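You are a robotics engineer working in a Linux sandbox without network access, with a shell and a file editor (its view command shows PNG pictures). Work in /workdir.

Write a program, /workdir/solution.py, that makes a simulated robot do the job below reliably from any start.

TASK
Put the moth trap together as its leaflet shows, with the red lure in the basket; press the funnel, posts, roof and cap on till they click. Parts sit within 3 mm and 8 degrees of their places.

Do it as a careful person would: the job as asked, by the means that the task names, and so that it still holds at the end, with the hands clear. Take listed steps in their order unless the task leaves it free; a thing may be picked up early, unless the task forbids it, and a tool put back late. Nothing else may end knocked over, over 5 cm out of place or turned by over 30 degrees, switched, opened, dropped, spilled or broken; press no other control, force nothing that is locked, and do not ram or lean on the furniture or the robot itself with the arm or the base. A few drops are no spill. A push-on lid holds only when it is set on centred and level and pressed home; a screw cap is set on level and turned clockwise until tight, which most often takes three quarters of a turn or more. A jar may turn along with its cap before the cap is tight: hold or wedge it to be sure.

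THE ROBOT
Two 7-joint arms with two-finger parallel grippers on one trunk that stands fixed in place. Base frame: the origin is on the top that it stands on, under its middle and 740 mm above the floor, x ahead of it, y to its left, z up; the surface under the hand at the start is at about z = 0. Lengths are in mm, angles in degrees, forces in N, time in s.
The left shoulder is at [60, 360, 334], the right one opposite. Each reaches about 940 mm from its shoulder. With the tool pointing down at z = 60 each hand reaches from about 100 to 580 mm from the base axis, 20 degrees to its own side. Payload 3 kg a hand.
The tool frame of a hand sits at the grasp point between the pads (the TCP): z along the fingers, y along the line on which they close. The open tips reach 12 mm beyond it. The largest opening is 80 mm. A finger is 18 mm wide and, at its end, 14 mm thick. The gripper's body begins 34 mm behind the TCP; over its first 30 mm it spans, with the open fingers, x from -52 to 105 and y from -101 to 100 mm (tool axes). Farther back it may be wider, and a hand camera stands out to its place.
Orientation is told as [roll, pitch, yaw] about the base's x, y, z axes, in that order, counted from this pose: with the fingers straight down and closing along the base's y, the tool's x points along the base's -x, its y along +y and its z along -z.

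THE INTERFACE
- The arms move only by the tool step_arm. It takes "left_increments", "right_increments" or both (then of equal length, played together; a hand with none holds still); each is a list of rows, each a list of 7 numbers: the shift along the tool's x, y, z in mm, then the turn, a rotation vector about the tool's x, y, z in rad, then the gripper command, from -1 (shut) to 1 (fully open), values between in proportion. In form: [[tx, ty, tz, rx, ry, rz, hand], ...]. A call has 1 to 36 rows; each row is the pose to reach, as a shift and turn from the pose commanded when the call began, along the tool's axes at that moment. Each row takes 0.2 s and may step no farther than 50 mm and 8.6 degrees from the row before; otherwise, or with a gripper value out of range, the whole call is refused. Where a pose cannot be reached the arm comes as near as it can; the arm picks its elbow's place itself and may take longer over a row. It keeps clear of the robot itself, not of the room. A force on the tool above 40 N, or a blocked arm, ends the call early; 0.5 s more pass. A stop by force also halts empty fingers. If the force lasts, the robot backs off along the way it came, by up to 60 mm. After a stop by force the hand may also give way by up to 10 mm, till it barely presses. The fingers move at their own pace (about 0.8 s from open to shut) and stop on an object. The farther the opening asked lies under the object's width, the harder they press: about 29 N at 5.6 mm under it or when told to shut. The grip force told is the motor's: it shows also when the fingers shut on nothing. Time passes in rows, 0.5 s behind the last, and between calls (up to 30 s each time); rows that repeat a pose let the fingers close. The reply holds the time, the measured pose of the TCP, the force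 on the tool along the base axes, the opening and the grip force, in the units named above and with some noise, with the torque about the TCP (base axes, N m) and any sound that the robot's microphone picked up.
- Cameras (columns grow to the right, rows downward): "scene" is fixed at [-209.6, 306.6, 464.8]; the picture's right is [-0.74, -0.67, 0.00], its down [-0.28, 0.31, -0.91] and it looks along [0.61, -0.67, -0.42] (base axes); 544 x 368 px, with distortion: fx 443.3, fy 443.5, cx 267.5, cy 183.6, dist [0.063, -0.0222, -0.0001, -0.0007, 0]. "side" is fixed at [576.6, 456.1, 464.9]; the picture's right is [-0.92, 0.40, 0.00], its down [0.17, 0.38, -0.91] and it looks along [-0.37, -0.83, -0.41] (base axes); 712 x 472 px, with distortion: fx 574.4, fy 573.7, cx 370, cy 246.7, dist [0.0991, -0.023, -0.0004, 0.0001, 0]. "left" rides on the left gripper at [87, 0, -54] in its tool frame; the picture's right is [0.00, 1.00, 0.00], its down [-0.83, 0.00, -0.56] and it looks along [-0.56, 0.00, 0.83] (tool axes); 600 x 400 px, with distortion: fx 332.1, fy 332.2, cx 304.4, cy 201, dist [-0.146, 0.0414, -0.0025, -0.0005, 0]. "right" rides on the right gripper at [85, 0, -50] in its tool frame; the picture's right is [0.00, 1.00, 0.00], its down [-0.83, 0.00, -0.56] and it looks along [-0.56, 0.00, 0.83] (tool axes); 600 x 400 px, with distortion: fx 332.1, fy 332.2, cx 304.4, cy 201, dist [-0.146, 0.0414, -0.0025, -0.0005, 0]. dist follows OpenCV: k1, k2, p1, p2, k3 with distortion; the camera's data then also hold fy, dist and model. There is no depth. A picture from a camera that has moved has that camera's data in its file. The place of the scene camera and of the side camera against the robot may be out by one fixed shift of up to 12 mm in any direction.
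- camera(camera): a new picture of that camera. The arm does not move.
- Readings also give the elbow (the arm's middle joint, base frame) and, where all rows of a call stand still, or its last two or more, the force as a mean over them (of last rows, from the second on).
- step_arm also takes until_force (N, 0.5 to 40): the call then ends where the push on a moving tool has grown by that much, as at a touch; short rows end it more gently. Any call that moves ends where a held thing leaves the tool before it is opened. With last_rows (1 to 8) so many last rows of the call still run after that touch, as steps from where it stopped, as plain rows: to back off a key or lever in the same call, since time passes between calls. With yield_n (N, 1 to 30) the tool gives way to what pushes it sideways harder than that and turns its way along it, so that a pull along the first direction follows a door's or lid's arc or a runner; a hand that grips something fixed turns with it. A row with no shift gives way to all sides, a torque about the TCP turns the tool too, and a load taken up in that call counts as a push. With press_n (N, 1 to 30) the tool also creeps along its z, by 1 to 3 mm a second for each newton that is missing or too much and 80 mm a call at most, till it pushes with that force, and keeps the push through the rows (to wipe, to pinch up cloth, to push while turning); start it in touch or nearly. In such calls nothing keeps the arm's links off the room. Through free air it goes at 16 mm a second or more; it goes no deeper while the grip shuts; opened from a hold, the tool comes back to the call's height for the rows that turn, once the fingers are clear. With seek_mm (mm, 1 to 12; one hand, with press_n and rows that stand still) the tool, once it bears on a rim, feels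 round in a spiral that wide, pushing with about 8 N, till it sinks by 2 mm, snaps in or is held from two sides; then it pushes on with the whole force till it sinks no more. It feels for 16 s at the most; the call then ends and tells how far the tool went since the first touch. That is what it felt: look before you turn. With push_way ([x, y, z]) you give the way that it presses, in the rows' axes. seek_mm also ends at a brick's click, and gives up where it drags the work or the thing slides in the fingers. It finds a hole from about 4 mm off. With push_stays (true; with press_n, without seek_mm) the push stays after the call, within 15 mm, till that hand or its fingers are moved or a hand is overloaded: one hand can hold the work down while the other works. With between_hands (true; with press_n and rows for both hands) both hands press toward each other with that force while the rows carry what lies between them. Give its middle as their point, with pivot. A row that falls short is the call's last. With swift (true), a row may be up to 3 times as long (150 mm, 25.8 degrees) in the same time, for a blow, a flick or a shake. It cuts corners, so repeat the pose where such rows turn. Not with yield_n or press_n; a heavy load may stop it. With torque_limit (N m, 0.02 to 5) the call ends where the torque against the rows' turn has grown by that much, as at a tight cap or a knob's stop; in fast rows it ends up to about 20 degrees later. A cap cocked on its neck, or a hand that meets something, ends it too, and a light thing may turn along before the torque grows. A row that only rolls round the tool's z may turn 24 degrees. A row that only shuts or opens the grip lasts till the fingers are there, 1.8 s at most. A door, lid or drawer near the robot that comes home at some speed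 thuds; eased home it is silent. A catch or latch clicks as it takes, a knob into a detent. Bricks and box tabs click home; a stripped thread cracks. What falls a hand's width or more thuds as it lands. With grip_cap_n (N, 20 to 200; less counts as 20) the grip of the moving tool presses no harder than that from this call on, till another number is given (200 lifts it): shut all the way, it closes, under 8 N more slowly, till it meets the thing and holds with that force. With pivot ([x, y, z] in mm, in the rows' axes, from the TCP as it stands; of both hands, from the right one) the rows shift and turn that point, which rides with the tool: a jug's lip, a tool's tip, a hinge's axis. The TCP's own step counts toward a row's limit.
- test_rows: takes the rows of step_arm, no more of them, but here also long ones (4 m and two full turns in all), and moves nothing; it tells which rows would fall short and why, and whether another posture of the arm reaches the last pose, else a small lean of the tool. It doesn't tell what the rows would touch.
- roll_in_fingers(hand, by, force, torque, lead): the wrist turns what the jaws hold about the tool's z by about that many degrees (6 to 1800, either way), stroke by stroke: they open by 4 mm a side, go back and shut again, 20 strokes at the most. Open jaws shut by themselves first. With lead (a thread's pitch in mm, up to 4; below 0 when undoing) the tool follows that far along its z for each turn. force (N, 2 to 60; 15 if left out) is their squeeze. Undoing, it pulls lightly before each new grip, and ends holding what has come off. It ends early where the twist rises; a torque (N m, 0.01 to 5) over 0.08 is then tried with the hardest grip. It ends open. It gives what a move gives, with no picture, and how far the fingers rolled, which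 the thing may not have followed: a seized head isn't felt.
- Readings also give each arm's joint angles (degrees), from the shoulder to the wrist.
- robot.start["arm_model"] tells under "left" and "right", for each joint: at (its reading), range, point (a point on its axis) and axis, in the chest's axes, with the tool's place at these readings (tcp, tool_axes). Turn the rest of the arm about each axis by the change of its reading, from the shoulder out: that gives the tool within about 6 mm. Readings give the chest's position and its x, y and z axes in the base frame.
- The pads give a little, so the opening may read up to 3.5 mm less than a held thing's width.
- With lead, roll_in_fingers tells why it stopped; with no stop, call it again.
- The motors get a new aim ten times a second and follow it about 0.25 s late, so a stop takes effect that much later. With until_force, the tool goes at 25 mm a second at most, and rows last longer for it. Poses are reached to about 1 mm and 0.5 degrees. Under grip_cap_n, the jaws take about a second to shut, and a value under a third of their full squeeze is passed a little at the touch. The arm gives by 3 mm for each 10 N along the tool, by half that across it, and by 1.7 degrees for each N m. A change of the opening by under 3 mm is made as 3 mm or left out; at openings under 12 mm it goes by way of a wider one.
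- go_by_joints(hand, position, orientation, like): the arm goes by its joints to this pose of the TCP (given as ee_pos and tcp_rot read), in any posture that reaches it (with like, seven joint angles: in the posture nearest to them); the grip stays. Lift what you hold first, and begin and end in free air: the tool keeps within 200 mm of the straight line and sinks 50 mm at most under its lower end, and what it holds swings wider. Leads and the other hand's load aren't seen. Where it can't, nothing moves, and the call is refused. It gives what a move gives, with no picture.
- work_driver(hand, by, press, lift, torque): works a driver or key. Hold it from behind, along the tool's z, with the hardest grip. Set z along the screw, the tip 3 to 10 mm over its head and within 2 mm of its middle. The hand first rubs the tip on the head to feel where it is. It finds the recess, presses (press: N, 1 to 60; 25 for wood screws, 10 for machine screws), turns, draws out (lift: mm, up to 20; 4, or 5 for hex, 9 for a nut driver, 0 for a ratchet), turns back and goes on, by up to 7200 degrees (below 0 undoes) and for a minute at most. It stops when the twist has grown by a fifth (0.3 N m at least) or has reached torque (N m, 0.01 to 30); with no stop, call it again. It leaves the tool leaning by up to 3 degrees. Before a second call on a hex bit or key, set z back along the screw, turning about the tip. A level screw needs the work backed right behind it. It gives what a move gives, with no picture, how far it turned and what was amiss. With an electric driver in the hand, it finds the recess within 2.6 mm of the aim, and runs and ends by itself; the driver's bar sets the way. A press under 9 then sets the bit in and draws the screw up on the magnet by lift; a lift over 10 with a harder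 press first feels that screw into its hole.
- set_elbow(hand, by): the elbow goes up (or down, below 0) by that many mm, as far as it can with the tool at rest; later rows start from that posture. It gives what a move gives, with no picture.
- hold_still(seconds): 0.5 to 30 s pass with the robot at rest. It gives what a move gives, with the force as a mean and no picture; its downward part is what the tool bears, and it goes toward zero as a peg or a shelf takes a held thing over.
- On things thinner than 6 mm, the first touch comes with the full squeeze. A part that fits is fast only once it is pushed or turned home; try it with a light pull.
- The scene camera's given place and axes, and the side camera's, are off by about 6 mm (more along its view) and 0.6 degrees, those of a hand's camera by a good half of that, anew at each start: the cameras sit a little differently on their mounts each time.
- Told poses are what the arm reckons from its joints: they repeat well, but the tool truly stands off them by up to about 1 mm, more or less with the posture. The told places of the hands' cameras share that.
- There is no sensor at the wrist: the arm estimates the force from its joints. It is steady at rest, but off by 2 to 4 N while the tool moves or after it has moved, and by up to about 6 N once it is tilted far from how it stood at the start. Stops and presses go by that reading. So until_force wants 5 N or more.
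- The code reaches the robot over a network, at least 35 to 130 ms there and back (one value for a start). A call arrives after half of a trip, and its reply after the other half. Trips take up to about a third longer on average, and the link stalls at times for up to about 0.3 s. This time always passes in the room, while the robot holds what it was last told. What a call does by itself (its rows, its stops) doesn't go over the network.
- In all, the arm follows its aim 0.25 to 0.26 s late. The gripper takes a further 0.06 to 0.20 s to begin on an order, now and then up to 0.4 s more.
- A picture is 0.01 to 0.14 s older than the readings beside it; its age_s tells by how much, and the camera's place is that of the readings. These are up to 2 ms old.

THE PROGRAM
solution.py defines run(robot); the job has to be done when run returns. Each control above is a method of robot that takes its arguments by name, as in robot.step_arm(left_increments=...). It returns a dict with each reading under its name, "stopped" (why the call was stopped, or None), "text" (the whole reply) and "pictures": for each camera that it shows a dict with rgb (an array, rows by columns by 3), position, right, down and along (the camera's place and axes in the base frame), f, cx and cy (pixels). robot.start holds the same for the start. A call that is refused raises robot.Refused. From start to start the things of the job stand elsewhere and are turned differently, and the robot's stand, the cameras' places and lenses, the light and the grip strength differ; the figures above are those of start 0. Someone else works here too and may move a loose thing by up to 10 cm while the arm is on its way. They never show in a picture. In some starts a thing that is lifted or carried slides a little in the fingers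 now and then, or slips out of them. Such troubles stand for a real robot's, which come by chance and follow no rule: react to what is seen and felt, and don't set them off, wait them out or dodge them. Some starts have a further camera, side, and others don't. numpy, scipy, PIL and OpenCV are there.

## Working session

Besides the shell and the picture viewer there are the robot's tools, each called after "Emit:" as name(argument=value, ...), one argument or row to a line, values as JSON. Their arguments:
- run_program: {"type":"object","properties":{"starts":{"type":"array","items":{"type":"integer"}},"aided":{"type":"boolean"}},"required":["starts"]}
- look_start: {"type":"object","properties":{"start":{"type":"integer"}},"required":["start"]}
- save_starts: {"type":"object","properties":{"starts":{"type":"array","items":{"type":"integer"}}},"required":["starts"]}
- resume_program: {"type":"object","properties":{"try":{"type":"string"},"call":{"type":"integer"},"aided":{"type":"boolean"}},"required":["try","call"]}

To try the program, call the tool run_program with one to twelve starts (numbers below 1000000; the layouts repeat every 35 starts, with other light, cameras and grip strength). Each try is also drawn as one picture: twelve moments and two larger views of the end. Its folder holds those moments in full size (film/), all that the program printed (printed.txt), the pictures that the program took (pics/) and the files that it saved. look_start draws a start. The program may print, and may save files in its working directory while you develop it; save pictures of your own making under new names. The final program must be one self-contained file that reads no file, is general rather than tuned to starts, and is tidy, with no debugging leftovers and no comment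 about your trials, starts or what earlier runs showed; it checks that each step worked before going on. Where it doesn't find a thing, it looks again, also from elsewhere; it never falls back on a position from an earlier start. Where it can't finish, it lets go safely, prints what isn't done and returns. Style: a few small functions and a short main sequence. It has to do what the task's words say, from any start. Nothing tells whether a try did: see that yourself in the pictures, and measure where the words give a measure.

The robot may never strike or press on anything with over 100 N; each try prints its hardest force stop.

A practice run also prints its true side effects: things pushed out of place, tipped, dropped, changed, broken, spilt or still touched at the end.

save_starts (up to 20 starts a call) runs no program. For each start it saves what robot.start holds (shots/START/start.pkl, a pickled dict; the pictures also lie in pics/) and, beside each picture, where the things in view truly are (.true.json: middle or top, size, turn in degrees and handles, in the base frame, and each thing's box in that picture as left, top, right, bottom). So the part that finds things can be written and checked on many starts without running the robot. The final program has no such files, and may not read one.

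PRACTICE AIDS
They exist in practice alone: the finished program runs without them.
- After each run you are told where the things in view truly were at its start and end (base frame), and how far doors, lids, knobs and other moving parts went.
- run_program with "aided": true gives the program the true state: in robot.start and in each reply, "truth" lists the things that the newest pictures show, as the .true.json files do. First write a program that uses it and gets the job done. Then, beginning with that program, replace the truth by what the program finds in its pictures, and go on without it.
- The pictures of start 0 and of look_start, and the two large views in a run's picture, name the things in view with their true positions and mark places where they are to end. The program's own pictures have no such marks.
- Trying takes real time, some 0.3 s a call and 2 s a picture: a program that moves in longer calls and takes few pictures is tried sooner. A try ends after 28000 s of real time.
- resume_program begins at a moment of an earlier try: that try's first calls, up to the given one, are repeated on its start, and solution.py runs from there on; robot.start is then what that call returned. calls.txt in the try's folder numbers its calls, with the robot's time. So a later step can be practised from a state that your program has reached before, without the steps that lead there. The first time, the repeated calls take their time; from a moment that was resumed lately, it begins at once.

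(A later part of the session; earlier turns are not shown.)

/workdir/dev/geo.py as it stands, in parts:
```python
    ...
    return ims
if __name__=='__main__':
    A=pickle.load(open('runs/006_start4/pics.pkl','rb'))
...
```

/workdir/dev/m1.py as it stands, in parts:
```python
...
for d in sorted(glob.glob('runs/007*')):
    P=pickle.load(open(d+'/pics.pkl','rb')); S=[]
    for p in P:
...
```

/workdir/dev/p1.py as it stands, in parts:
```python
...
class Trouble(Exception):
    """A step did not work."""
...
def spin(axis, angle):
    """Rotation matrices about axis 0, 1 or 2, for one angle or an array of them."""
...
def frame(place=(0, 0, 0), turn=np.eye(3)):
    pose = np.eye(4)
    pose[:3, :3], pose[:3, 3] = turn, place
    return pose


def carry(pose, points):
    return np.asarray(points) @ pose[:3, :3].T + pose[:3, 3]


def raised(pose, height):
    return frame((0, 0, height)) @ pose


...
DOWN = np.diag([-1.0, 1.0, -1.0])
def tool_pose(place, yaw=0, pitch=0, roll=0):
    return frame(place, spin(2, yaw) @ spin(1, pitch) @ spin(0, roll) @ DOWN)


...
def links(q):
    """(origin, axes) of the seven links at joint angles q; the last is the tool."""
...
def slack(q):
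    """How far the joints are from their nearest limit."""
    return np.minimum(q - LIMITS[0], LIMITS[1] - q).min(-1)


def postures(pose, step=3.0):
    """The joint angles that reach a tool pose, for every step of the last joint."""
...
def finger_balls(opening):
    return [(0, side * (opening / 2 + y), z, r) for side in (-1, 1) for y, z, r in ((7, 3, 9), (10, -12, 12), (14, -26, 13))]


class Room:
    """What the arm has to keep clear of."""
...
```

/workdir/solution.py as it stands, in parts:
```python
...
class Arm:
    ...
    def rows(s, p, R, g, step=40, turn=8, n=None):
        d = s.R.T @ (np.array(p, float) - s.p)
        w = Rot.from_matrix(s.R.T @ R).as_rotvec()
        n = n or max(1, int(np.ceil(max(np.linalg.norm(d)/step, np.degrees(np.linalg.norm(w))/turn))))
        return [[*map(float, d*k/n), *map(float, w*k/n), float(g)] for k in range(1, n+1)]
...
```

```bash
cd /workdir; cat > dev/p2.py <<'EOF'


JOINT_COST = np.array([1, 1.2, 0.7, 1.2, 0.5, 0.5, 0.2])


def route(start, goal, clearance, rng, margin=25):
    """Joint waypoints from start to goal along which the arm keeps the margin, save near the two ends."""
    ends = np.array([start, goal])
    end_gaps = clearance(ends) - 2

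    def free(q):
        from_ends = np.linalg.norm((q[:, None] - ends) * JOINT_COST, axis=2)
        upright = links(q)[-1][1][:, 2, 2] < max(-0.5, links(ends)[-1][1][:, 2, 2].max() + 0.1)
        return upright & (clearance(q) >= np.minimum(margin, (end_gaps + 0.4 * from_ends).min(1)))

    def passable(a, b):
        return free(np.linspace(a, b, 3 + int(np.abs((b - a) * JOINT_COST).max() / 2))).all()

    if passable(start, goal):
        return [goal]
    share = rng.uniform(-0.3, 1.3, (900, 1)).clip(0, 1)
    nodes = start + share * (goal - start) + rng.normal(size=(900, 7)) * rng.uniform(3, 30, (900, 1))
    nodes = nodes[slack(nodes) > 3]
    nodes = np.concatenate([ends, nodes[free(nodes)][:220]])
    cost = np.linalg.norm((nodes[:, None] - nodes) * JOINT_COST, axis=2) + 8
    cost += cost ** 2 / 400
    checked = set()
    for _ in range(1200):
        length, before = dijkstra(cost, indices=1, return_predecessors=True)
        if np.isinf(length[0]):
            break
        path = [0]
        while path[-1] != 1:
            path.append(before[path[-1]])
        for i, j in set(zip(path, path[1:])) - checked:
            checked.add((i, j))
            if not passable(nodes[i], nodes[j]):
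                cost[i, j] = cost[j, i] = np.inf
                break
        else:
            return list(nodes[path[1:]])
    return None


# ---------------------------------------------------------------- the arm

class Arm:
    """The right arm: where it is, what it holds, and its moves."""

    def __init__(self, robot):
        self.robot, self.room, self.rng = robot, Room(), np.random.default_rng(0)
        self.obstacles, self.load, self.grip, self.heard = [], [], 1.0, ""
        self.take(robot.start)

    def take(self, reply):
        roll, pitch, yaw = reply["right_tcp_rot"]
        self.pose = tool_pose(reply["right_ee_pos"], yaw, pitch, roll)
        self.q, self.opening = np.array(reply["right_joint angles"]), reply["right_opening"]
        self.force, self.stopped = np.array(reply["right_contact_force"]), reply["stopped"]
        self.heard += reply["text"]
        TRACE(self, reply)  #dev

    def clearance(self, q):
        return self.room.clearance(q, self.obstacles, finger_balls(self.opening) + self.load)

    def travel(self, goal):
        """Goes to these joint angles, round whatever is in the way."""
        for margin in (25, 25, 18, 18, 12, 12):
            waypoints = route(self.q, goal, self.clearance, self.rng, margin)
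            if waypoints is not None and all(self.swing(q) for q in waypoints):
                return
        raise Trouble("the arm finds no way there")

    def swing(self, goal):
        pieces = 1 + int(np.abs((goal - self.q) * JOINT_COST).max() / 45)
        for q in np.linspace(self.q, goal, pieces + 1)[1:]:
            place, axes = links(q)[-1]
            angles = Rotation.from_matrix(axes @ DOWN).as_euler("xyz", degrees=True)
            try:
                self.take(self.robot.go_by_joints(hand="right", position=place.tolist(),
                                                  orientation=angles.tolist(), like=q.tolist()))
            except self.robot.Refused as why:
                print("   refused", q.round(), why, self.clearance(q[None]))  #dev
                return False
            if self.stopped:
                raise Trouble("the arm was stopped on its way: " + self.stopped)
        return True

    def step(self, goal, pace=20, wait=0, **options):
        """Moves the tool straight to a pose, by pace mm a row, and stays for wait rows."""
        change = np.linalg.inv(self.pose) @ goal
        row = np.r_[change[:3, 3], Rotation.from_matrix(change[:3, :3]).as_rotvec()]
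        count = 1 + int(max(np.linalg.norm(row[:3]) / pace, np.degrees(np.linalg.norm(row[3:])) / 7))
        shares = np.r_[np.linspace(0, 1, min(count, 36 - wait) + 1)[1:], np.ones(wait)]
        self.take(self.robot.step_arm(right_increments=[[*(s * row).tolist(), self.grip] for s in shares], **options))

    def miss(self, goal):
        return np.linalg.norm(self.pose[:3, 3] - goal[:3, 3])

    def open_to(self, width, **options):
        self.grip = float(np.clip(width / 40 - 1, -1, 1))
        self.step(self.pose, **options)
EOF
cat > dev/devhooks.py <<'EOF'
import pickle
np.set_printoptions(suppress=True,precision=1,linewidth=170)
VERBOSE=[True]; PICS=[]; TRUTH={}
def TRACE(arm,r):
    import sys
    ex=[l for l in r['text'].split('\n') if not l.startswith(('clock','left','right_ee','right_tcp','right_con','right_wrist','right_open','right_grip','right_joint','right_elbow','right joints','chest','truth','head'))]
    if VERBOSE[0] or ex:
        f=sys._getframe(2); names=[]
        while f and len(names)<3 and f.f_code.co_name!='<module>': names.append(f.f_code.co_name); f=f.f_back
        LOG('  %6.1f'%r['clock'],'<'.join(names),arm.pose[:3,3].round(1),np.array(r['right_tcp_rot']).round(1),'F',arm.force,'o',arm.opening,'g',r['right_grip_force'],arm.q.round().astype(int),*ex)
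def LOG(*a):
    with open('log.txt','a') as f: print(*a,file=f)
def SNAP(arm,cam='right',tag=''):
    r=arm.robot.camera(camera=cam); p=r['pictures'][cam]; KEEP(arm,r,p,tag); return p
def KEEP(arm,r,p,tag=''):
    seen={}
    for t in r.get('truth') or []: seen.setdefault(t['name'],[]).append(t)
    TRUTH.update(seen)
    PICS.append(dict(p,tag=tag,tool=arm.pose.copy(),ee=arm.pose[:3,3],rpy=Rotation.from_matrix(arm.pose[:3,:3]@DOWN).as_euler('xyz',degrees=True),truth=r.get('truth'),opening=arm.opening,q=arm.q))
    with open('pics.pkl','ab') as f: pickle.dump(PICS[-1],f)
    LOG('     pic',len(PICS)-1,tag)
EOF
cat > dev/sheet.py <<'EOF'
import cv2,numpy as np,pickle,sys,glob
def sheet(ims,name,nc=3,w=600,h=400):
    ims=[cv2.resize(i,(w,h),interpolation=cv2.INTER_CUBIC if i.shape[1]<w else cv2.INTER_AREA) for i in ims]
    while len(ims)%nc: ims.append(np.zeros_like(ims[0]))
    cv2.imwrite(name,np.vstack([np.hstack(ims[i:i+nc]) for i in range(0,len(ims),nc)]))
def load(d):
    P=[]
    with open(d+'/pics.pkl','rb') as f:
        while True:
            try: x=pickle.load(f)
            except EOFError: return P
            P+=x if isinstance(x,list) else [x]
if __name__=='__main__':
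    d=sorted(glob.glob('runs/*'))[-1] if sys.argv[1]=='-' else glob.glob('runs/'+sys.argv[1])[0]
    P=load(d)
    idx=eval(sys.argv[2]); nc=int(sys.argv[3]) if len(sys.argv)>3 else 3
    w=int(sys.argv[4]) if len(sys.argv)>4 else 540
    ims=[(P[i]['rgb'][::-1,::-1,::-1] if P[i]['rgb'].shape[1]==600 else P[i]['rgb'][:,:,::-1]).copy() for i in idx]
    for i,im in zip(idx,ims): cv2.putText(im,str(i),(5,390),0,.8,(0,0,255),2)
    sheet(ims,'v/a.png',nc,w,w*2//3)
EOF
cat > dev/e1.py <<'EOF'
def T(name,i=0):
    t=TRUTH[name][i]; return frame([*t['centre'][:2],t['foot_top_z'][0]],spin(2,t['yaw']))
def show(*names):
    for n in names: LOG('   TRUE',n,[(t['centre'],t['yaw'],t['tilt'],t['foot_top_z']) for t in TRUTH[n]])
def best(arm,poses,back=45):
    out=[]
    for g in poses:
        q=postures(g); h=g@frame((0,0,-back)); qh=postures(h)
        if not len(q) or not len(qh): continue
        qh=qh[np.abs(q[:,None]-qh).sum(2).argmin(1)]
        c=np.minimum(arm.clearance(q),arm.clearance(qh)); lean=np.abs(np.sin(np.radians(q[:,1]))*np.sin(np.radians(q[:,2])))
        s=np.minimum(c,25)+2*np.minimum(np.minimum(slack(q),slack(qh)),8)-60*lean-.03*np.abs(qh-arm.q).sum(1)-1000*(np.abs(q-qh).max(1)>40)-10*(np.abs(q[:,4])>90)
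        i=s.argmax(); out.append((s[i],c[i],g,h,qh[i]))
    o=max(out,key=lambda o:o[0]); LOG('best',o[0].round(),o[1].round(),o[4].round()); return o[2:]
def exact(arm,g,**k):
    arm.step(g,**k)
    for _ in range(2):
        if arm.miss(g)>.3: arm.step(g)
SIZE={'trap bucket':(53,85),'trap funnel':(58,43),'trap roof':(68,17),'lure basket':(16,43),'red lure':(6,32),'basket cap':(16,25),'roof post':(7,74)}
def obstacles(arm,skip=()):
    arm.obstacles=[(*t['centre'][:2],SIZE[n][0],t['foot_top_z'][1]) for n in SIZE for i,t in enumerate(TRUTH[n]) if n not in skip and (n,i) not in skip]+[(329,185,30,111)]
def pick(arm,name,grasps,width,i=0,lift=25):
    obstacles(arm); arm.open_to(width); obstacles(arm,[(name,i)])
    g,h,q=best(arm,[T(name,i)@g for g in grasps]); rel=np.linalg.inv(T(name,i))@g
    obstacles(arm); arm.travel(q); SNAP(arm,tag='hover '+name); show(name)
    if name!='roof post': g=T(name,i)@rel
    exact(arm,g); arm.open_to(0); SNAP(arm,tag='grip'); arm.step(raised(g,lift)); SNAP(arm,tag='lifted'); show(name)
    obstacles(arm,[(name,i)])
    hold=np.linalg.inv(rel); r,top=SIZE[name]
    arm.load=[(*carry(hold,p),min(r,20)) for p in ([(0,0,min(r,20))] if r<20 else [((r-20)*np.cos(a),(r-20)*np.sin(a),min(20,top)) for a in np.arange(8)*np.pi/4])]
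    return rel
def place(arm,rel,goals,above,gap,press,name,width):
    load,arm.load=arm.load,[]
    g,h,q=best(arm,[raised(p@rel,above) for p in goals],0); arm.load=load; arm.travel(q); g=raised(g,-above); SNAP(arm,tag='above'); 
    exact(arm,raised(g,gap)); SNAP(arm,tag='near'); show(name)
    arm.step(raised(g,-4 if press else -1),pace=3,until_force=6); SNAP(arm,tag='touch'); show(name)
    if press:
        arm.step(arm.pose,wait=14,press_n=press); SNAP(arm,tag='pressed'); show(name,'trap bucket')
    arm.open_to(width); arm.load=[]; arm.step(raised(arm.pose,50)); SNAP(arm,tag='left'); show(name,'trap bucket')
def park(robot):
    p=np.array(robot.start['left_ee_pos'])
    for d in ([0,0,450-p[2]],[400-p[0],380-p[1],30]):
        n=1+int(np.linalg.norm(d)/40); robot.step_arm(left_increments=[[*map(float,DOWN@d*k/n),0,0,0,1] for k in range(1,n+1)])
YAWS=range(0,360,15)
def run(robot):
    arm=Arm(robot); park(robot); arm.room.wall=-545; arm.room.leaflet=517
    for p in [(340,-100,380),(400,-330,380)]:
        g,h,q=best(arm,[tool_pose(p,0,40)],0); arm.travel(q); SNAP(arm)
    rel=pick(arm,'trap bucket',[frame(turn=spin(2,a))@tool_pose((0,s*49.5,77)) for a in YAWS for s in (1,-1)],34)
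    place(arm,rel,[frame((200,90,0),spin(2,a)) for a in YAWS],40,8,0,'trap bucket',34)
    rel=pick(arm,'trap funnel',[tool_pose((s*46,0,44),a) for a in (90,-90) for s in (1,-1)],36)
    place(arm,rel,[T('trap bucket')@frame((0,0,59),spin(2,a)) for a in YAWS],45,18,8,'trap funnel',36)
    g,h,q=best(arm,[T('trap funnel')@tool_pose((0,0,70),a) for a in (0,180)],0); obstacles(arm); arm.open_to(80); arm.travel(q); SNAP(arm)
    arm.step(raised(g,-35),pace=3,until_force=6)
    for f in (15,22,30):
        arm.step(arm.pose,wait=10,press_n=f); SNAP(arm,tag='pressed'); show('trap funnel','trap bucket')
    arm.step(raised(arm.pose,60)); SNAP(arm,tag='done')
EOF
cat dev/p1.py dev/p2.py dev/devhooks.py dev/e1.py > solution.py
```

```text
(no output)
```

Emit:
run_program(
  starts=[16],
  aided=true,
)

```text
start 16: the program ran to its end; ended at 80 s after 69 calls; force stops 0; side effects: none; picture: runs/008_start16/film.png
truly, at the start (base frame, mm): trap bucket middle [426.0, -153.0, 43.0], turned 172.0 degrees; lure basket middle [229.0, -184.0, 22.0], turned 31.0 degrees; red lure middle [262.0, -333.0, 16.0], turned 172.0 degrees; trap funnel middle [230.0, -63.0, 22.0], turned -155.0 degrees; roof post middle [288.0, -250.0, 39.0], turned -90.0 degrees; roof post middle [340.0, -250.0, 39.0], turned -90.0 degrees; trap roof middle [419.0, 3.0, 9.0], turned -88.0 degrees; basket cap middle [371.0, -352.0, 13.0], turned -55.0 degrees; leaflet middle [615.0, -150.0, 133.0], turned -90.0 degrees; cracked barrel middle [329.0, 185.0, 58.0], turned -90.0 degrees
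truly, at the end (base frame, mm): trap bucket middle [204.0, 90.0, 43.0], turned -150.0 degrees; lure basket middle [229.0, -184.0, 22.0], turned 31.0 degrees; red lure middle [262.0, -333.0, 16.0], turned 172.0 degrees; trap funnel middle [204.0, 90.0, 81.0], turned -135.0 degrees; roof post middle [288.0, -250.0, 39.0], turned -90.0 degrees; roof post middle [340.0, -250.0, 39.0], turned -90.0 degrees; trap roof middle [419.0, 3.0, 9.0], turned -88.0 degrees; basket cap middle [371.0, -352.0, 13.0], turned -55.0 degrees; cracked barrel middle [329.0, 185.0, 58.0], turned -90.0 degrees; leaflet middle [613.0, 370.0, 133.0], turned -90.0 degrees
```

```bash
cd /workdir; cut -c1-260 $(ls -d runs/* | tail -1)/log.txt | grep -v "  pic"
```

```text
     0.0 __init__<run [ 282.6 -394.7  331.1] [0. 0. 0.] F [-0.1  0.  -0.1] o 80.0 g 0.1 [  6 -68 -13 168 -12  80   4]
best 32.0 89.0 [ 44. -10. -12. 122.  19. 102.  31.]
     6.7 swing<<genexpr><travel [ 236.  -330.4  287.9] [-12.6  32.3  -7. ] F [-1.3  1.3 -1. ] o 80.0 g 0.0 [ 13 -43  -1 162  -3  95  17]
     8.2 swing<<genexpr><travel [ 300.9 -225.6  344.2] [-4.8 35.8 -2.8] F [-2.6  1.2 -0.9] o 80.0 g 0.1 [ 27 -26  -5 142   8  99  23]
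    10.3 swing<<genexpr><travel [339.8 -99.9 380.5] [-0.1 40.1  0. ] F [-0.8  1.3 -0.4] o 80.0 g 0.1 [ 43 -10 -11 122  19 102  31]
best 37.0 71.0 [  7. -11.  -4. 123.   2. 108.   4.]
    13.0 swing<<genexpr><travel [ 400.3 -329.5  380.1] [-0.1 40.1 -0.1] F [-1.2  1.7 -2.4] o 80.0 g 0.1 [  8 -11  -4 123   2 108   4]
    14.4 step<open_to<pick [ 400.5 -329.4  379.9] [-0.1 40.1 -0.2] F [-1.1  1.8 -2.5] o 34.4 g 0.1 [  8 -11  -4 123   2 108   4] right_mean force: [-1.22, 1.86, -2.42]
best 36.0 41.0 [ 19.   3.   3. 153.  -0.  24.   1.]
    17.5 swing<<genexpr><travel [ 444.7 -198.7  122.3] [-0.1  0.  22.1] F [-1.1  0.9 -0.9] o 34.4 g 0.0 [ 17   3   6 153  -1  24   1]
   TRUE trap bucket [([426.0, -153.0, 43.0], 172.0, 0, [0.0, 85.0])]
    18.8 step<exact<pick [ 444.6 -198.6   76.8] [ 0.   0.1 22.1] F [ 0.7  1.5 -1. ] o 34.4 g 0.0 [ 17  11   5 152  -4  17   3]
    19.6 step<exact<pick [ 444.6 -198.6   77. ] [ 0.   0.1 22. ] F [ 0.7  1.5 -1. ] o 34.4 g 0.1 [ 17  11   5 152  -4  17   3]
    20.4 step<exact<pick [ 444.6 -198.6   77.1] [ 0.   0.1 22.1] F [ 0.8  1.7 -1. ] o 34.4 g 0.1 [ 17  11   5 152  -4  17   3]
    21.7 step<open_to<pick [ 444.8 -198.7   78.3] [ 0.8 -0.3 21.8] F [-0.9  1.3  2.3] o 6.0 g 37.5 [ 16  11   6 153  -1  16   2] right_mean force: [-0.16, 1.21, 0.81]
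    22.8 step<pick<run [ 443.7 -199.6  100.6] [-0.6  0.  22.1] F [ 0.4 -0.1 -0.8] o 5.6 g 38.4 [ 17   6   5 153  -3  20   3]
   TRUE trap bucket [([426.0, -156.0, 62.0], 172.0, 4, [15.0, 110.0])]
best 39.0 87.0 [ 66.   9.   1. 145.  -0.  26.   7.]
    25.0 swing<<genexpr><travel [ 455.3 -123.3  134.4] [ 2.3 -6.3 24.6] F [-0.8  0.8 -0.6] o 5.6 g 38.3 [ 20   5  11 149   2  19   4]
    26.3 swing<<genexpr><travel [363.6 -12.3 125.4] [ 1.6 -3.3 42.6] F [ 1.7 -0.4 -2.6] o 5.6 g 38.4 [ 42   7   7 147   1  22   5]
    28.6 swing<<genexpr><travel [243.9  65.2 116.8] [ 0.   0.1 60. ] F [-1.6  0.9  0.4] o 5.6 g 38.1 [ 64   9   2 145  -1  26   7]
    29.9 step<exact<place [242.4  65.4  85. ] [ 0.   0.1 60. ] F [-0.8  0.9  0.9] o 5.6 g 38.5 [ 64  14   2 144  -2  22   8]
    30.7 step<exact<place [242.4  65.4  85.2] [ 0.   0.2 60. ] F [-0.9  0.8  0.8] o 5.6 g 38.0 [ 64  14   2 144  -1  22   8]
    31.5 step<exact<place [243.6  65.   85.6] [-0.2 -0.3 60. ] F [-1.   0.8 -0.2] o 5.6 g 38.3 [ 65  14   2 144  -2  21   8]
   TRUE trap bucket [([203.0, 89.0, 48.0], -151.0, 4, [0.0, 95.0])]
    33.2 step<place<run [243.3  65.6  81.2] [ 0.7 -0.4 60.1] F [-1.4  0.   0.1] o 5.6 g 37.7 [ 64  15   3 144   0  20   6] stopped in row 4 (right hand): the force on the tool changed by as much as was asked; the commanded pose now lies on the row's line, as f
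   TRUE trap bucket [([202.0, 89.0, 44.0], -150.0, 3, [-2.0, 90.0])]
    34.6 step<open_to<place [243.3  65.6  80.2] [ 0.2 -0.3 60. ] F [-2.6  0.5 -0.6] o 33.6 g 0.0 [ 64  15   2 144  -1  20   8] right_mean force: [-2.24, 0.29, -0.09]
    35.8 step<place<run [242.6  65.  130.4] [ 0.2 -0.3 60.1] F [-0.7 -0.1 -0.7] o 33.6 g 0.2 [ 63   7   3 145   0  28   7]
   TRUE trap bucket [([203.0, 89.0, 43.0], -150.0, 0, [0.0, 85.0])]
   TRUE trap bucket [([203.0, 89.0, 43.0], -150.0, 0, [0.0, 85.0])]
    37.3 step<open_to<pick [242.7  65.1 130.2] [ 0.2 -0.3 60.1] F [-0.7 -0.3 -1. ] o 36.8 g 0.1 [ 63   7   3 145   0  28   7] right_mean force: [-0.64, -0.25, -0.82]
best 38.0 43.0 [ 57.   5.  -1. 159.   0.  16. -59.]
    38.9 swing<<genexpr><travel [275.9  41.  124.7] [-1.5 -3.2 83.5] F [-2.2  0.6  0.6] o 36.8 g 0.0 [ 58   6   4 148  -2  22 -20]
    40.6 swing<<genexpr><travel [272.1 -43.6  89.6] [ -0.1  -0.2 114.8] F [-0.7  2.1 -0.8] o 36.8 g 0.1 [ 50   4   6 160  -1  16 -58]
   TRUE trap funnel [([230.0, -63.0, 22.0], -155.0, 0, [0.0, 43.0])]
    41.9 step<exact<pick [271.4 -44.   43.5] [  0.   -0.1 115.2] F [-1.8  1.   0.3] o 36.8 g 0.1 [ 56  14   0 158   0   8 -59]
    42.7 step<exact<pick [271.8 -43.3  43.5] [  0.2   0.3 115.2] F [ 0.1 -1.8  0.2] o 36.8 g 0.2 [ 57  14   0 158   0   8 -58]
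    43.6 step<exact<pick [271.7 -43.4  44.5] [ -0.3   0.1 114.7] F [-1.6  0.2 -0.3] o 36.8 g 0.1 [ 57  14  -1 158   0   8 -58]
    44.6 step<open_to<pick [271.7 -43.3  44.5] [ -0.3   0.1 114.7] F [-1.5  0.2 -0.7] o 18.0 g 38.0 [ 57  14  -1 158  -1   8 -58] right_mean force: [-1.66, 0.04, 0.06]
    45.8 step<pick<run [271.8 -43.6  69. ] [  0.2  -0.2 115.2] F [0.  0.9 0.1] o 18.0 g 38.1 [ 55   9   1 159   1  12 -60]
   TRUE trap funnel [([230.0, -64.0, 47.0], -155.0, 1, [24.0, 69.0])]
best 39.0 51.0 [ 70.  11.   0. 135.  -0.  34. -65.]
    47.3 swing<<genexpr><travel [367.7  -9.4 136.9] [-12.2  -6.6 111.6] F [ 0.3  0.8 -1.4] o 18.0 g 38.2 [ 50   5  -1 153   2   8 -64]
    48.5 swing<<genexpr><travel [326.9  59.5 162. ] [ -7.5  -2.5 122.8] F [ 0.8 -1.7  1.2] o 18.0 g 38.0 [ 54   6   3 143  -3  23 -63]
    49.6 swing<<genexpr><travel [235.9 121.9 148.5] [  0.    0.  135.1] F [ 1.  -0.6 -0.7] o 18.0 g 37.9 [ 66  11   4 135  -1  34 -64]
    50.7 step<exact<place [235.4 121.6 120.5] [ -0.1   0.  135.1] F [ 0.2 -0.7  0.9] o 18.0 g 38.0 [ 66  15   4 135  -2  30 -64]
    51.5 step<exact<place [235.3 121.5 120.8] [  0.    0.  135.1] F [ 0.1 -0.6  1. ] o 18.0 g 37.7 [ 66  15   4 135  -2  30 -64]
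    52.4 step<exact<place [235.4 121.4 121.7] [ -0.1   0.  134.6] F [-0.7 -1.4  0.6] o 18.0 g 37.3 [ 66  15   4 135  -2  30 -63]
   TRUE trap funnel [([203.0, 89.0, 99.0], -135.0, 0, [77.0, 121.0])]
    54.7 step<place<run [235.7 121.5 104.8] [ -0.1   0.  135.1] F [-1.3  0.1  1.6] o 18.0 g 38.1 [ 66  17   4 135  -2  28 -63] stopped in row 8 (right hand): the force on the tool changed by as much as was asked; the commanded pose now lies on the row's line, 
   TRUE trap funnel [([203.0, 89.0, 82.0], -135.0, 0, [60.0, 104.0])]
    58.4 step<place<run [235.8 122.  104.6] [  0.    0.  135.1] F [-2.  -1.   7.7] o 18.0 g 38.0 [ 66  17   4 135  -2  28 -63] right_mean force: [-1.91, -1.06, 7.38]
   TRUE trap funnel [([203.0, 89.0, 82.0], -135.0, 0, [60.0, 104.0])]
   TRUE trap bucket [([203.0, 89.0, 43.0], -150.0, 0, [0.0, 85.0])]
    60.2 step<open_to<place [235.8 122.  104.7] [ -0.1   0.  135.1] F [-2.8 -0.1 -1. ] o 36.0 g 0.1 [ 66  17   4 135  -3  28 -63] right_mean force: [-2.89, -0.13, -0.56]
    61.4 step<place<run [235.8 121.1 151.7] [  0.3   0.  135.1] F [0.5 0.7 0.8] o 36.0 g 0.1 [ 65  11   5 135  -1  35 -64]
   TRUE trap funnel [([203.0, 89.0, 82.0], -135.0, 0, [60.0, 103.0])]
   TRUE trap bucket [([203.0, 89.0, 43.0], -151.0, 0, [0.0, 85.0])]
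best 37.0 33.0 [  69.    8.    3.  143.   -1.   29. -152.]
    63.3 step<open_to<run [235.5 121.3 151.9] [  0.3   0.  135.1] F [0.5 1.1 0.6] o 80.0 g 0.0 [ 65  11   5 135  -1  35 -64] right_mean force: [0.48, 1.1, 0.63]
    66.2 swing<<genexpr><travel [203.1  88.8 130. ] [   0.     0.2 -135.1] F [-1.1 -0.4 -1. ] o 80.0 g 0.1 [  66    8    6  143   -2   28 -151]
    69.2 step<run [203.3  89.8 102.9] [   0.    -0.3 -135.2] F [-0.1  0.9 -0.1] o 80.0 g 0.2 [  66   13    6  143   -3   25 -150] stopped in row 11 (right hand): the force on the tool changed by as much as was asked; the commanded pose now lies on the row's li
    72.0 step<run [203.8  90.6 102.7] [   0.     0.  -135.1] F [-3.3 -1.7 13.9] o 80.0 g 0.0 [  66   13    6  143   -3   25 -150] right_mean force: [-3.14, -1.91, 14.38]
   TRUE trap funnel [([204.0, 90.0, 82.0], -135.0, 0, [60.0, 103.0])]
   TRUE trap bucket [([204.0, 90.0, 43.0], -151.0, 0, [0.0, 85.0])]
    74.9 step<run [203.6  90.3 101.6] [   0.     0.  -135.1] F [-4.1 -5.1 21.7] o 80.0 g 0.1 [  66   13    6  143   -3   24 -150] right_mean force: [-4.25, -5.11, 21.1] heard: snap
   TRUE trap funnel [([204.0, 90.0, 81.0], -135.0, 0, [59.0, 102.0])]
   TRUE trap bucket [([204.0, 90.0, 43.0], -151.0, 0, [0.0, 85.0])]
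    77.9 step<run [203.7  90.6 101.6] [   0.     0.  -135.1] F [-5.  -8.2 29.3] o 80.0 g 0.1 [  65   13    6  143   -3   24 -150] right_mean force: [-5.04, -8.36, 29.64]
   TRUE trap funnel [([204.0, 90.0, 81.0], -135.0, 0, [59.0, 102.0])]
   TRUE trap bucket [([204.0, 90.0, 43.0], -151.0, 0, [0.0, 85.0])]
    79.5 step<run [202.8  89.2 149.6] [   0.    -0.2 -135.2] F [-2.4  0.7 -2.5] o 80.0 g 0.2 [  64    6    8  143   -1   32 -152]
```

```bash
cd /workdir
python3 - <<'EOF'
s=open('dev/e1.py').read()
s=s.replace("    for f in (15,22,30):\n        arm.step(arm.pose,wait=10,press_n=f); SNAP(arm,tag='pressed'); show('trap funnel','trap bucket')\n","    arm.step(arm.pose,wait=12,press_n=28)\n")
s=s.replace("        arm.step(arm.pose,wait=14,press_n=press); SNAP(arm,tag='pressed'); show(name,'trap bucket')\n","""        for f in (8,16,23,30):
            if f>press: break
            arm.heard=''; arm.step(arm.pose,wait=10,press_n=f); SNAP(arm,tag='pressed'); show(name,'trap bucket')
            if 'heard' in arm.heard: break
""")
s=s.replace("    if name!='roof post': g=T(name,i)@rel","    if name!='roof post': g=T(name,i)@rel")
s+='''
    def views(z,yaws=(0,60,120),pitch=0):
        for a in yaws:
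            obstacles(arm); g,h,q=best(arm,[tool_pose(T('trap bucket')[:3,3]+[0,0,z],a,pitch)],0); arm.travel(q); SNAP(arm,tag='view')
    LOG('=====')
    for s in (1,-1):
        i=int(np.argmax([t['centre'][0] if t['centre'][2]<60 else 0 for t in TRUTH['roof post']]))
        posts=list(TRUTH['roof post'])
        rel=pick(arm,'roof post',[tool_pose((0,0,50),a) for a in YAWS],36,i)
        place(arm,rel,[T('trap funnel')@frame((46*s,0,30),spin(2,a)) for a in YAWS],40,17,30,'roof post',36)
        if s==1: TRUTH['roof post']=[posts[1-i]]
    views(200)
    rel=pick(arm,'trap roof',[tool_pose((0,0,18),a) for a in (0,20,-20,160,180,200)],60)
    place(arm,rel,[T('trap funnel')@frame((0,0,87),spin(2,a)) for a in (0,180)],45,17,30,'trap roof',60)
    views(210)
    rel=pick(arm,'lure basket',[tool_pose((0,0,46),a) for a in YAWS],44)
    place(arm,rel,[T('trap roof')@frame((0,0,-12),spin(2,a)) for a in YAWS],55,33,0,'lure basket',44)
    views(215)
    rel=pick(arm,'red lure',[tool_pose((0,0,34),a) for a in YAWS],34)
    place(arm,rel,[T('lure basket')@frame((0,0,24),spin(2,a)) for a in YAWS],45,23,0,'red lure',30)
    views(215,(60,),25)
    rel=pick(arm,'basket cap',[tool_pose((0,0,15),a) for a in YAWS],50)
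    place(arm,rel,[T('lure basket')@frame((0,0,33),spin(2,a)) for a in YAWS],40,14,30,'basket cap',50)
    views(225)
'''
s=s.replace("    def views(","    def views(",1)
open('dev/e1.py','w').write(s)
EOF
cat dev/p1.py dev/p2.py dev/devhooks.py dev/e1.py > solution.py
```

```text
(no output)
```

Emit:
run_program(
  starts=[16],
  aided=true,
)

```text
start 16: the program crashed; ended at 46 s after 42 calls; force stops 0; side effects: none; picture: runs/009_start16/film.png
truly, at the start (base frame, mm): trap bucket middle [426.0, -153.0, 43.0], turned 172.0 degrees; lure basket middle [229.0, -184.0, 22.0], turned 31.0 degrees; red lure middle [262.0, -333.0, 16.0], turned 172.0 degrees; trap funnel middle [230.0, -63.0, 22.0], turned -155.0 degrees; roof post middle [288.0, -250.0, 39.0], turned -90.0 degrees; roof post middle [340.0, -250.0, 39.0], turned -90.0 degrees; trap roof middle [419.0, 3.0, 9.0], turned -88.0 degrees; basket cap middle [371.0, -352.0, 13.0], turned -55.0 degrees; leaflet middle [615.0, -150.0, 133.0], turned -90.0 degrees; cracked barrel middle [329.0, 185.0, 58.0], turned -90.0 degrees
truly, at the end (base frame, mm): trap bucket middle [203.0, 89.0, 43.0], turned -149.0 degrees; lure basket middle [229.0, -184.0, 22.0], turned 31.0 degrees; red lure middle [262.0, -333.0, 16.0], turned 172.0 degrees; trap funnel middle [229.0, -63.0, 22.0], turned -155.0 degrees; roof post middle [288.0, -250.0, 39.0], turned -90.0 degrees; roof post middle [340.0, -250.0, 39.0], turned -90.0 degrees; trap roof middle [419.0, 3.0, 9.0], turned -88.0 degrees; basket cap middle [371.0, -352.0, 13.0], turned -55.0 degrees; cracked barrel middle [329.0, 185.0, 58.0], turned -90.0 degrees; leaflet middle [615.0, -150.0, 133.0], turned -90.0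 degrees; leaflet middle [613.0, 370.0, 133.0], turned -90.0 degrees
Traceback (most recent call last):
  File "solution.py", line 318, in run
    place(arm,rel,[T('trap bucket')@frame((0,0,59),spin(2,a)) for a in YAWS],45,18,8,'trap funnel',36)
    ~~~~~^^^^^^^^^^^^^^^^^^^^^^^^^^^^^^^^^^^^^^^^^^^^^^^^^^^^^^^^^^^^^^^^^^^^^^^^^^^^^^^^^^^^^^^^^^^^^
  File "solution.py", line 297, in place
    g,h,q=best(arm,[raised(p@rel,above) for p in goals],0); arm.load=load; arm.travel(q); g=raised(g,-above); SNAP(arm,tag='above');
                                                                           ~~~~~~~~~~^^^
  File "solution.py", line 210, in travel
    if waypoints is not None and all(self.swing(q) for q in waypoints):
                                 ~~~^^^^^^^^^^^^^^^^^^^^^^^^^^^^^^^^^^
  File "solution.py", line 210, in <genexpr>
    if waypoints is not None and all(self.swing(q) for q in waypoints):
                                     ~~~~~~~~~~^^^
  File "solution.py", line 226, in swing
    raise Trouble("the arm was stopped on its way: " + self.stopped)
<run_path>.Trouble: the arm was stopped on its way: stopped (right hand): the held thing left the tool; the commanded pose is now the measured one
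```

```bash
cd /workdir; sed -n '/=====/,$p' $(ls -d runs/* | tail -1)/log.txt | grep -v -e "  pic" -e swing -e "exact<pick" -e "^best" -e "TRUE trap bucket" | sed -e 's/\[[- 0-9]*\] \(right_mean force[^]]*\]\)\?//; s/stopped in row.*asked.*/TOUCH/; s/  */ /g' | cut -c1-170
```

```text
(no output)
```

```bash
cd /workdir; ls; ls dev runs; wc -l dev/*.py
```

```text
dev
pics
runs
shots
solution.py
start0
truth_all.txt
v
dev:
base.py
devhooks.py
e1.py
geo.py
kin.py
kin0.py
m1.py
p1.py
p2.py
sheet.py
t1.py
t2.py
t3.py
z.py

runs:
003_start0
004_start3
005_start4
006_start4
007_start14
007_start2
007_start29
007_start32
007_start40
007_start58
007_start61
007_start68
007_start77
007_start86
007_start9
007_start97
008_start16
009_start16
   76 dev/base.py
   21 dev/devhooks.py
   83 dev/e1.py
   88 dev/geo.py
   33 dev/kin.py
   11 dev/kin0.py
   17 dev/m1.py
  140 dev/p1.py
  102 dev/p2.py
   20 dev/sheet.py
   12 dev/t1.py
    9 dev/t2.py
   15 dev/t3.py
    7 dev/z.py
  634 total
```

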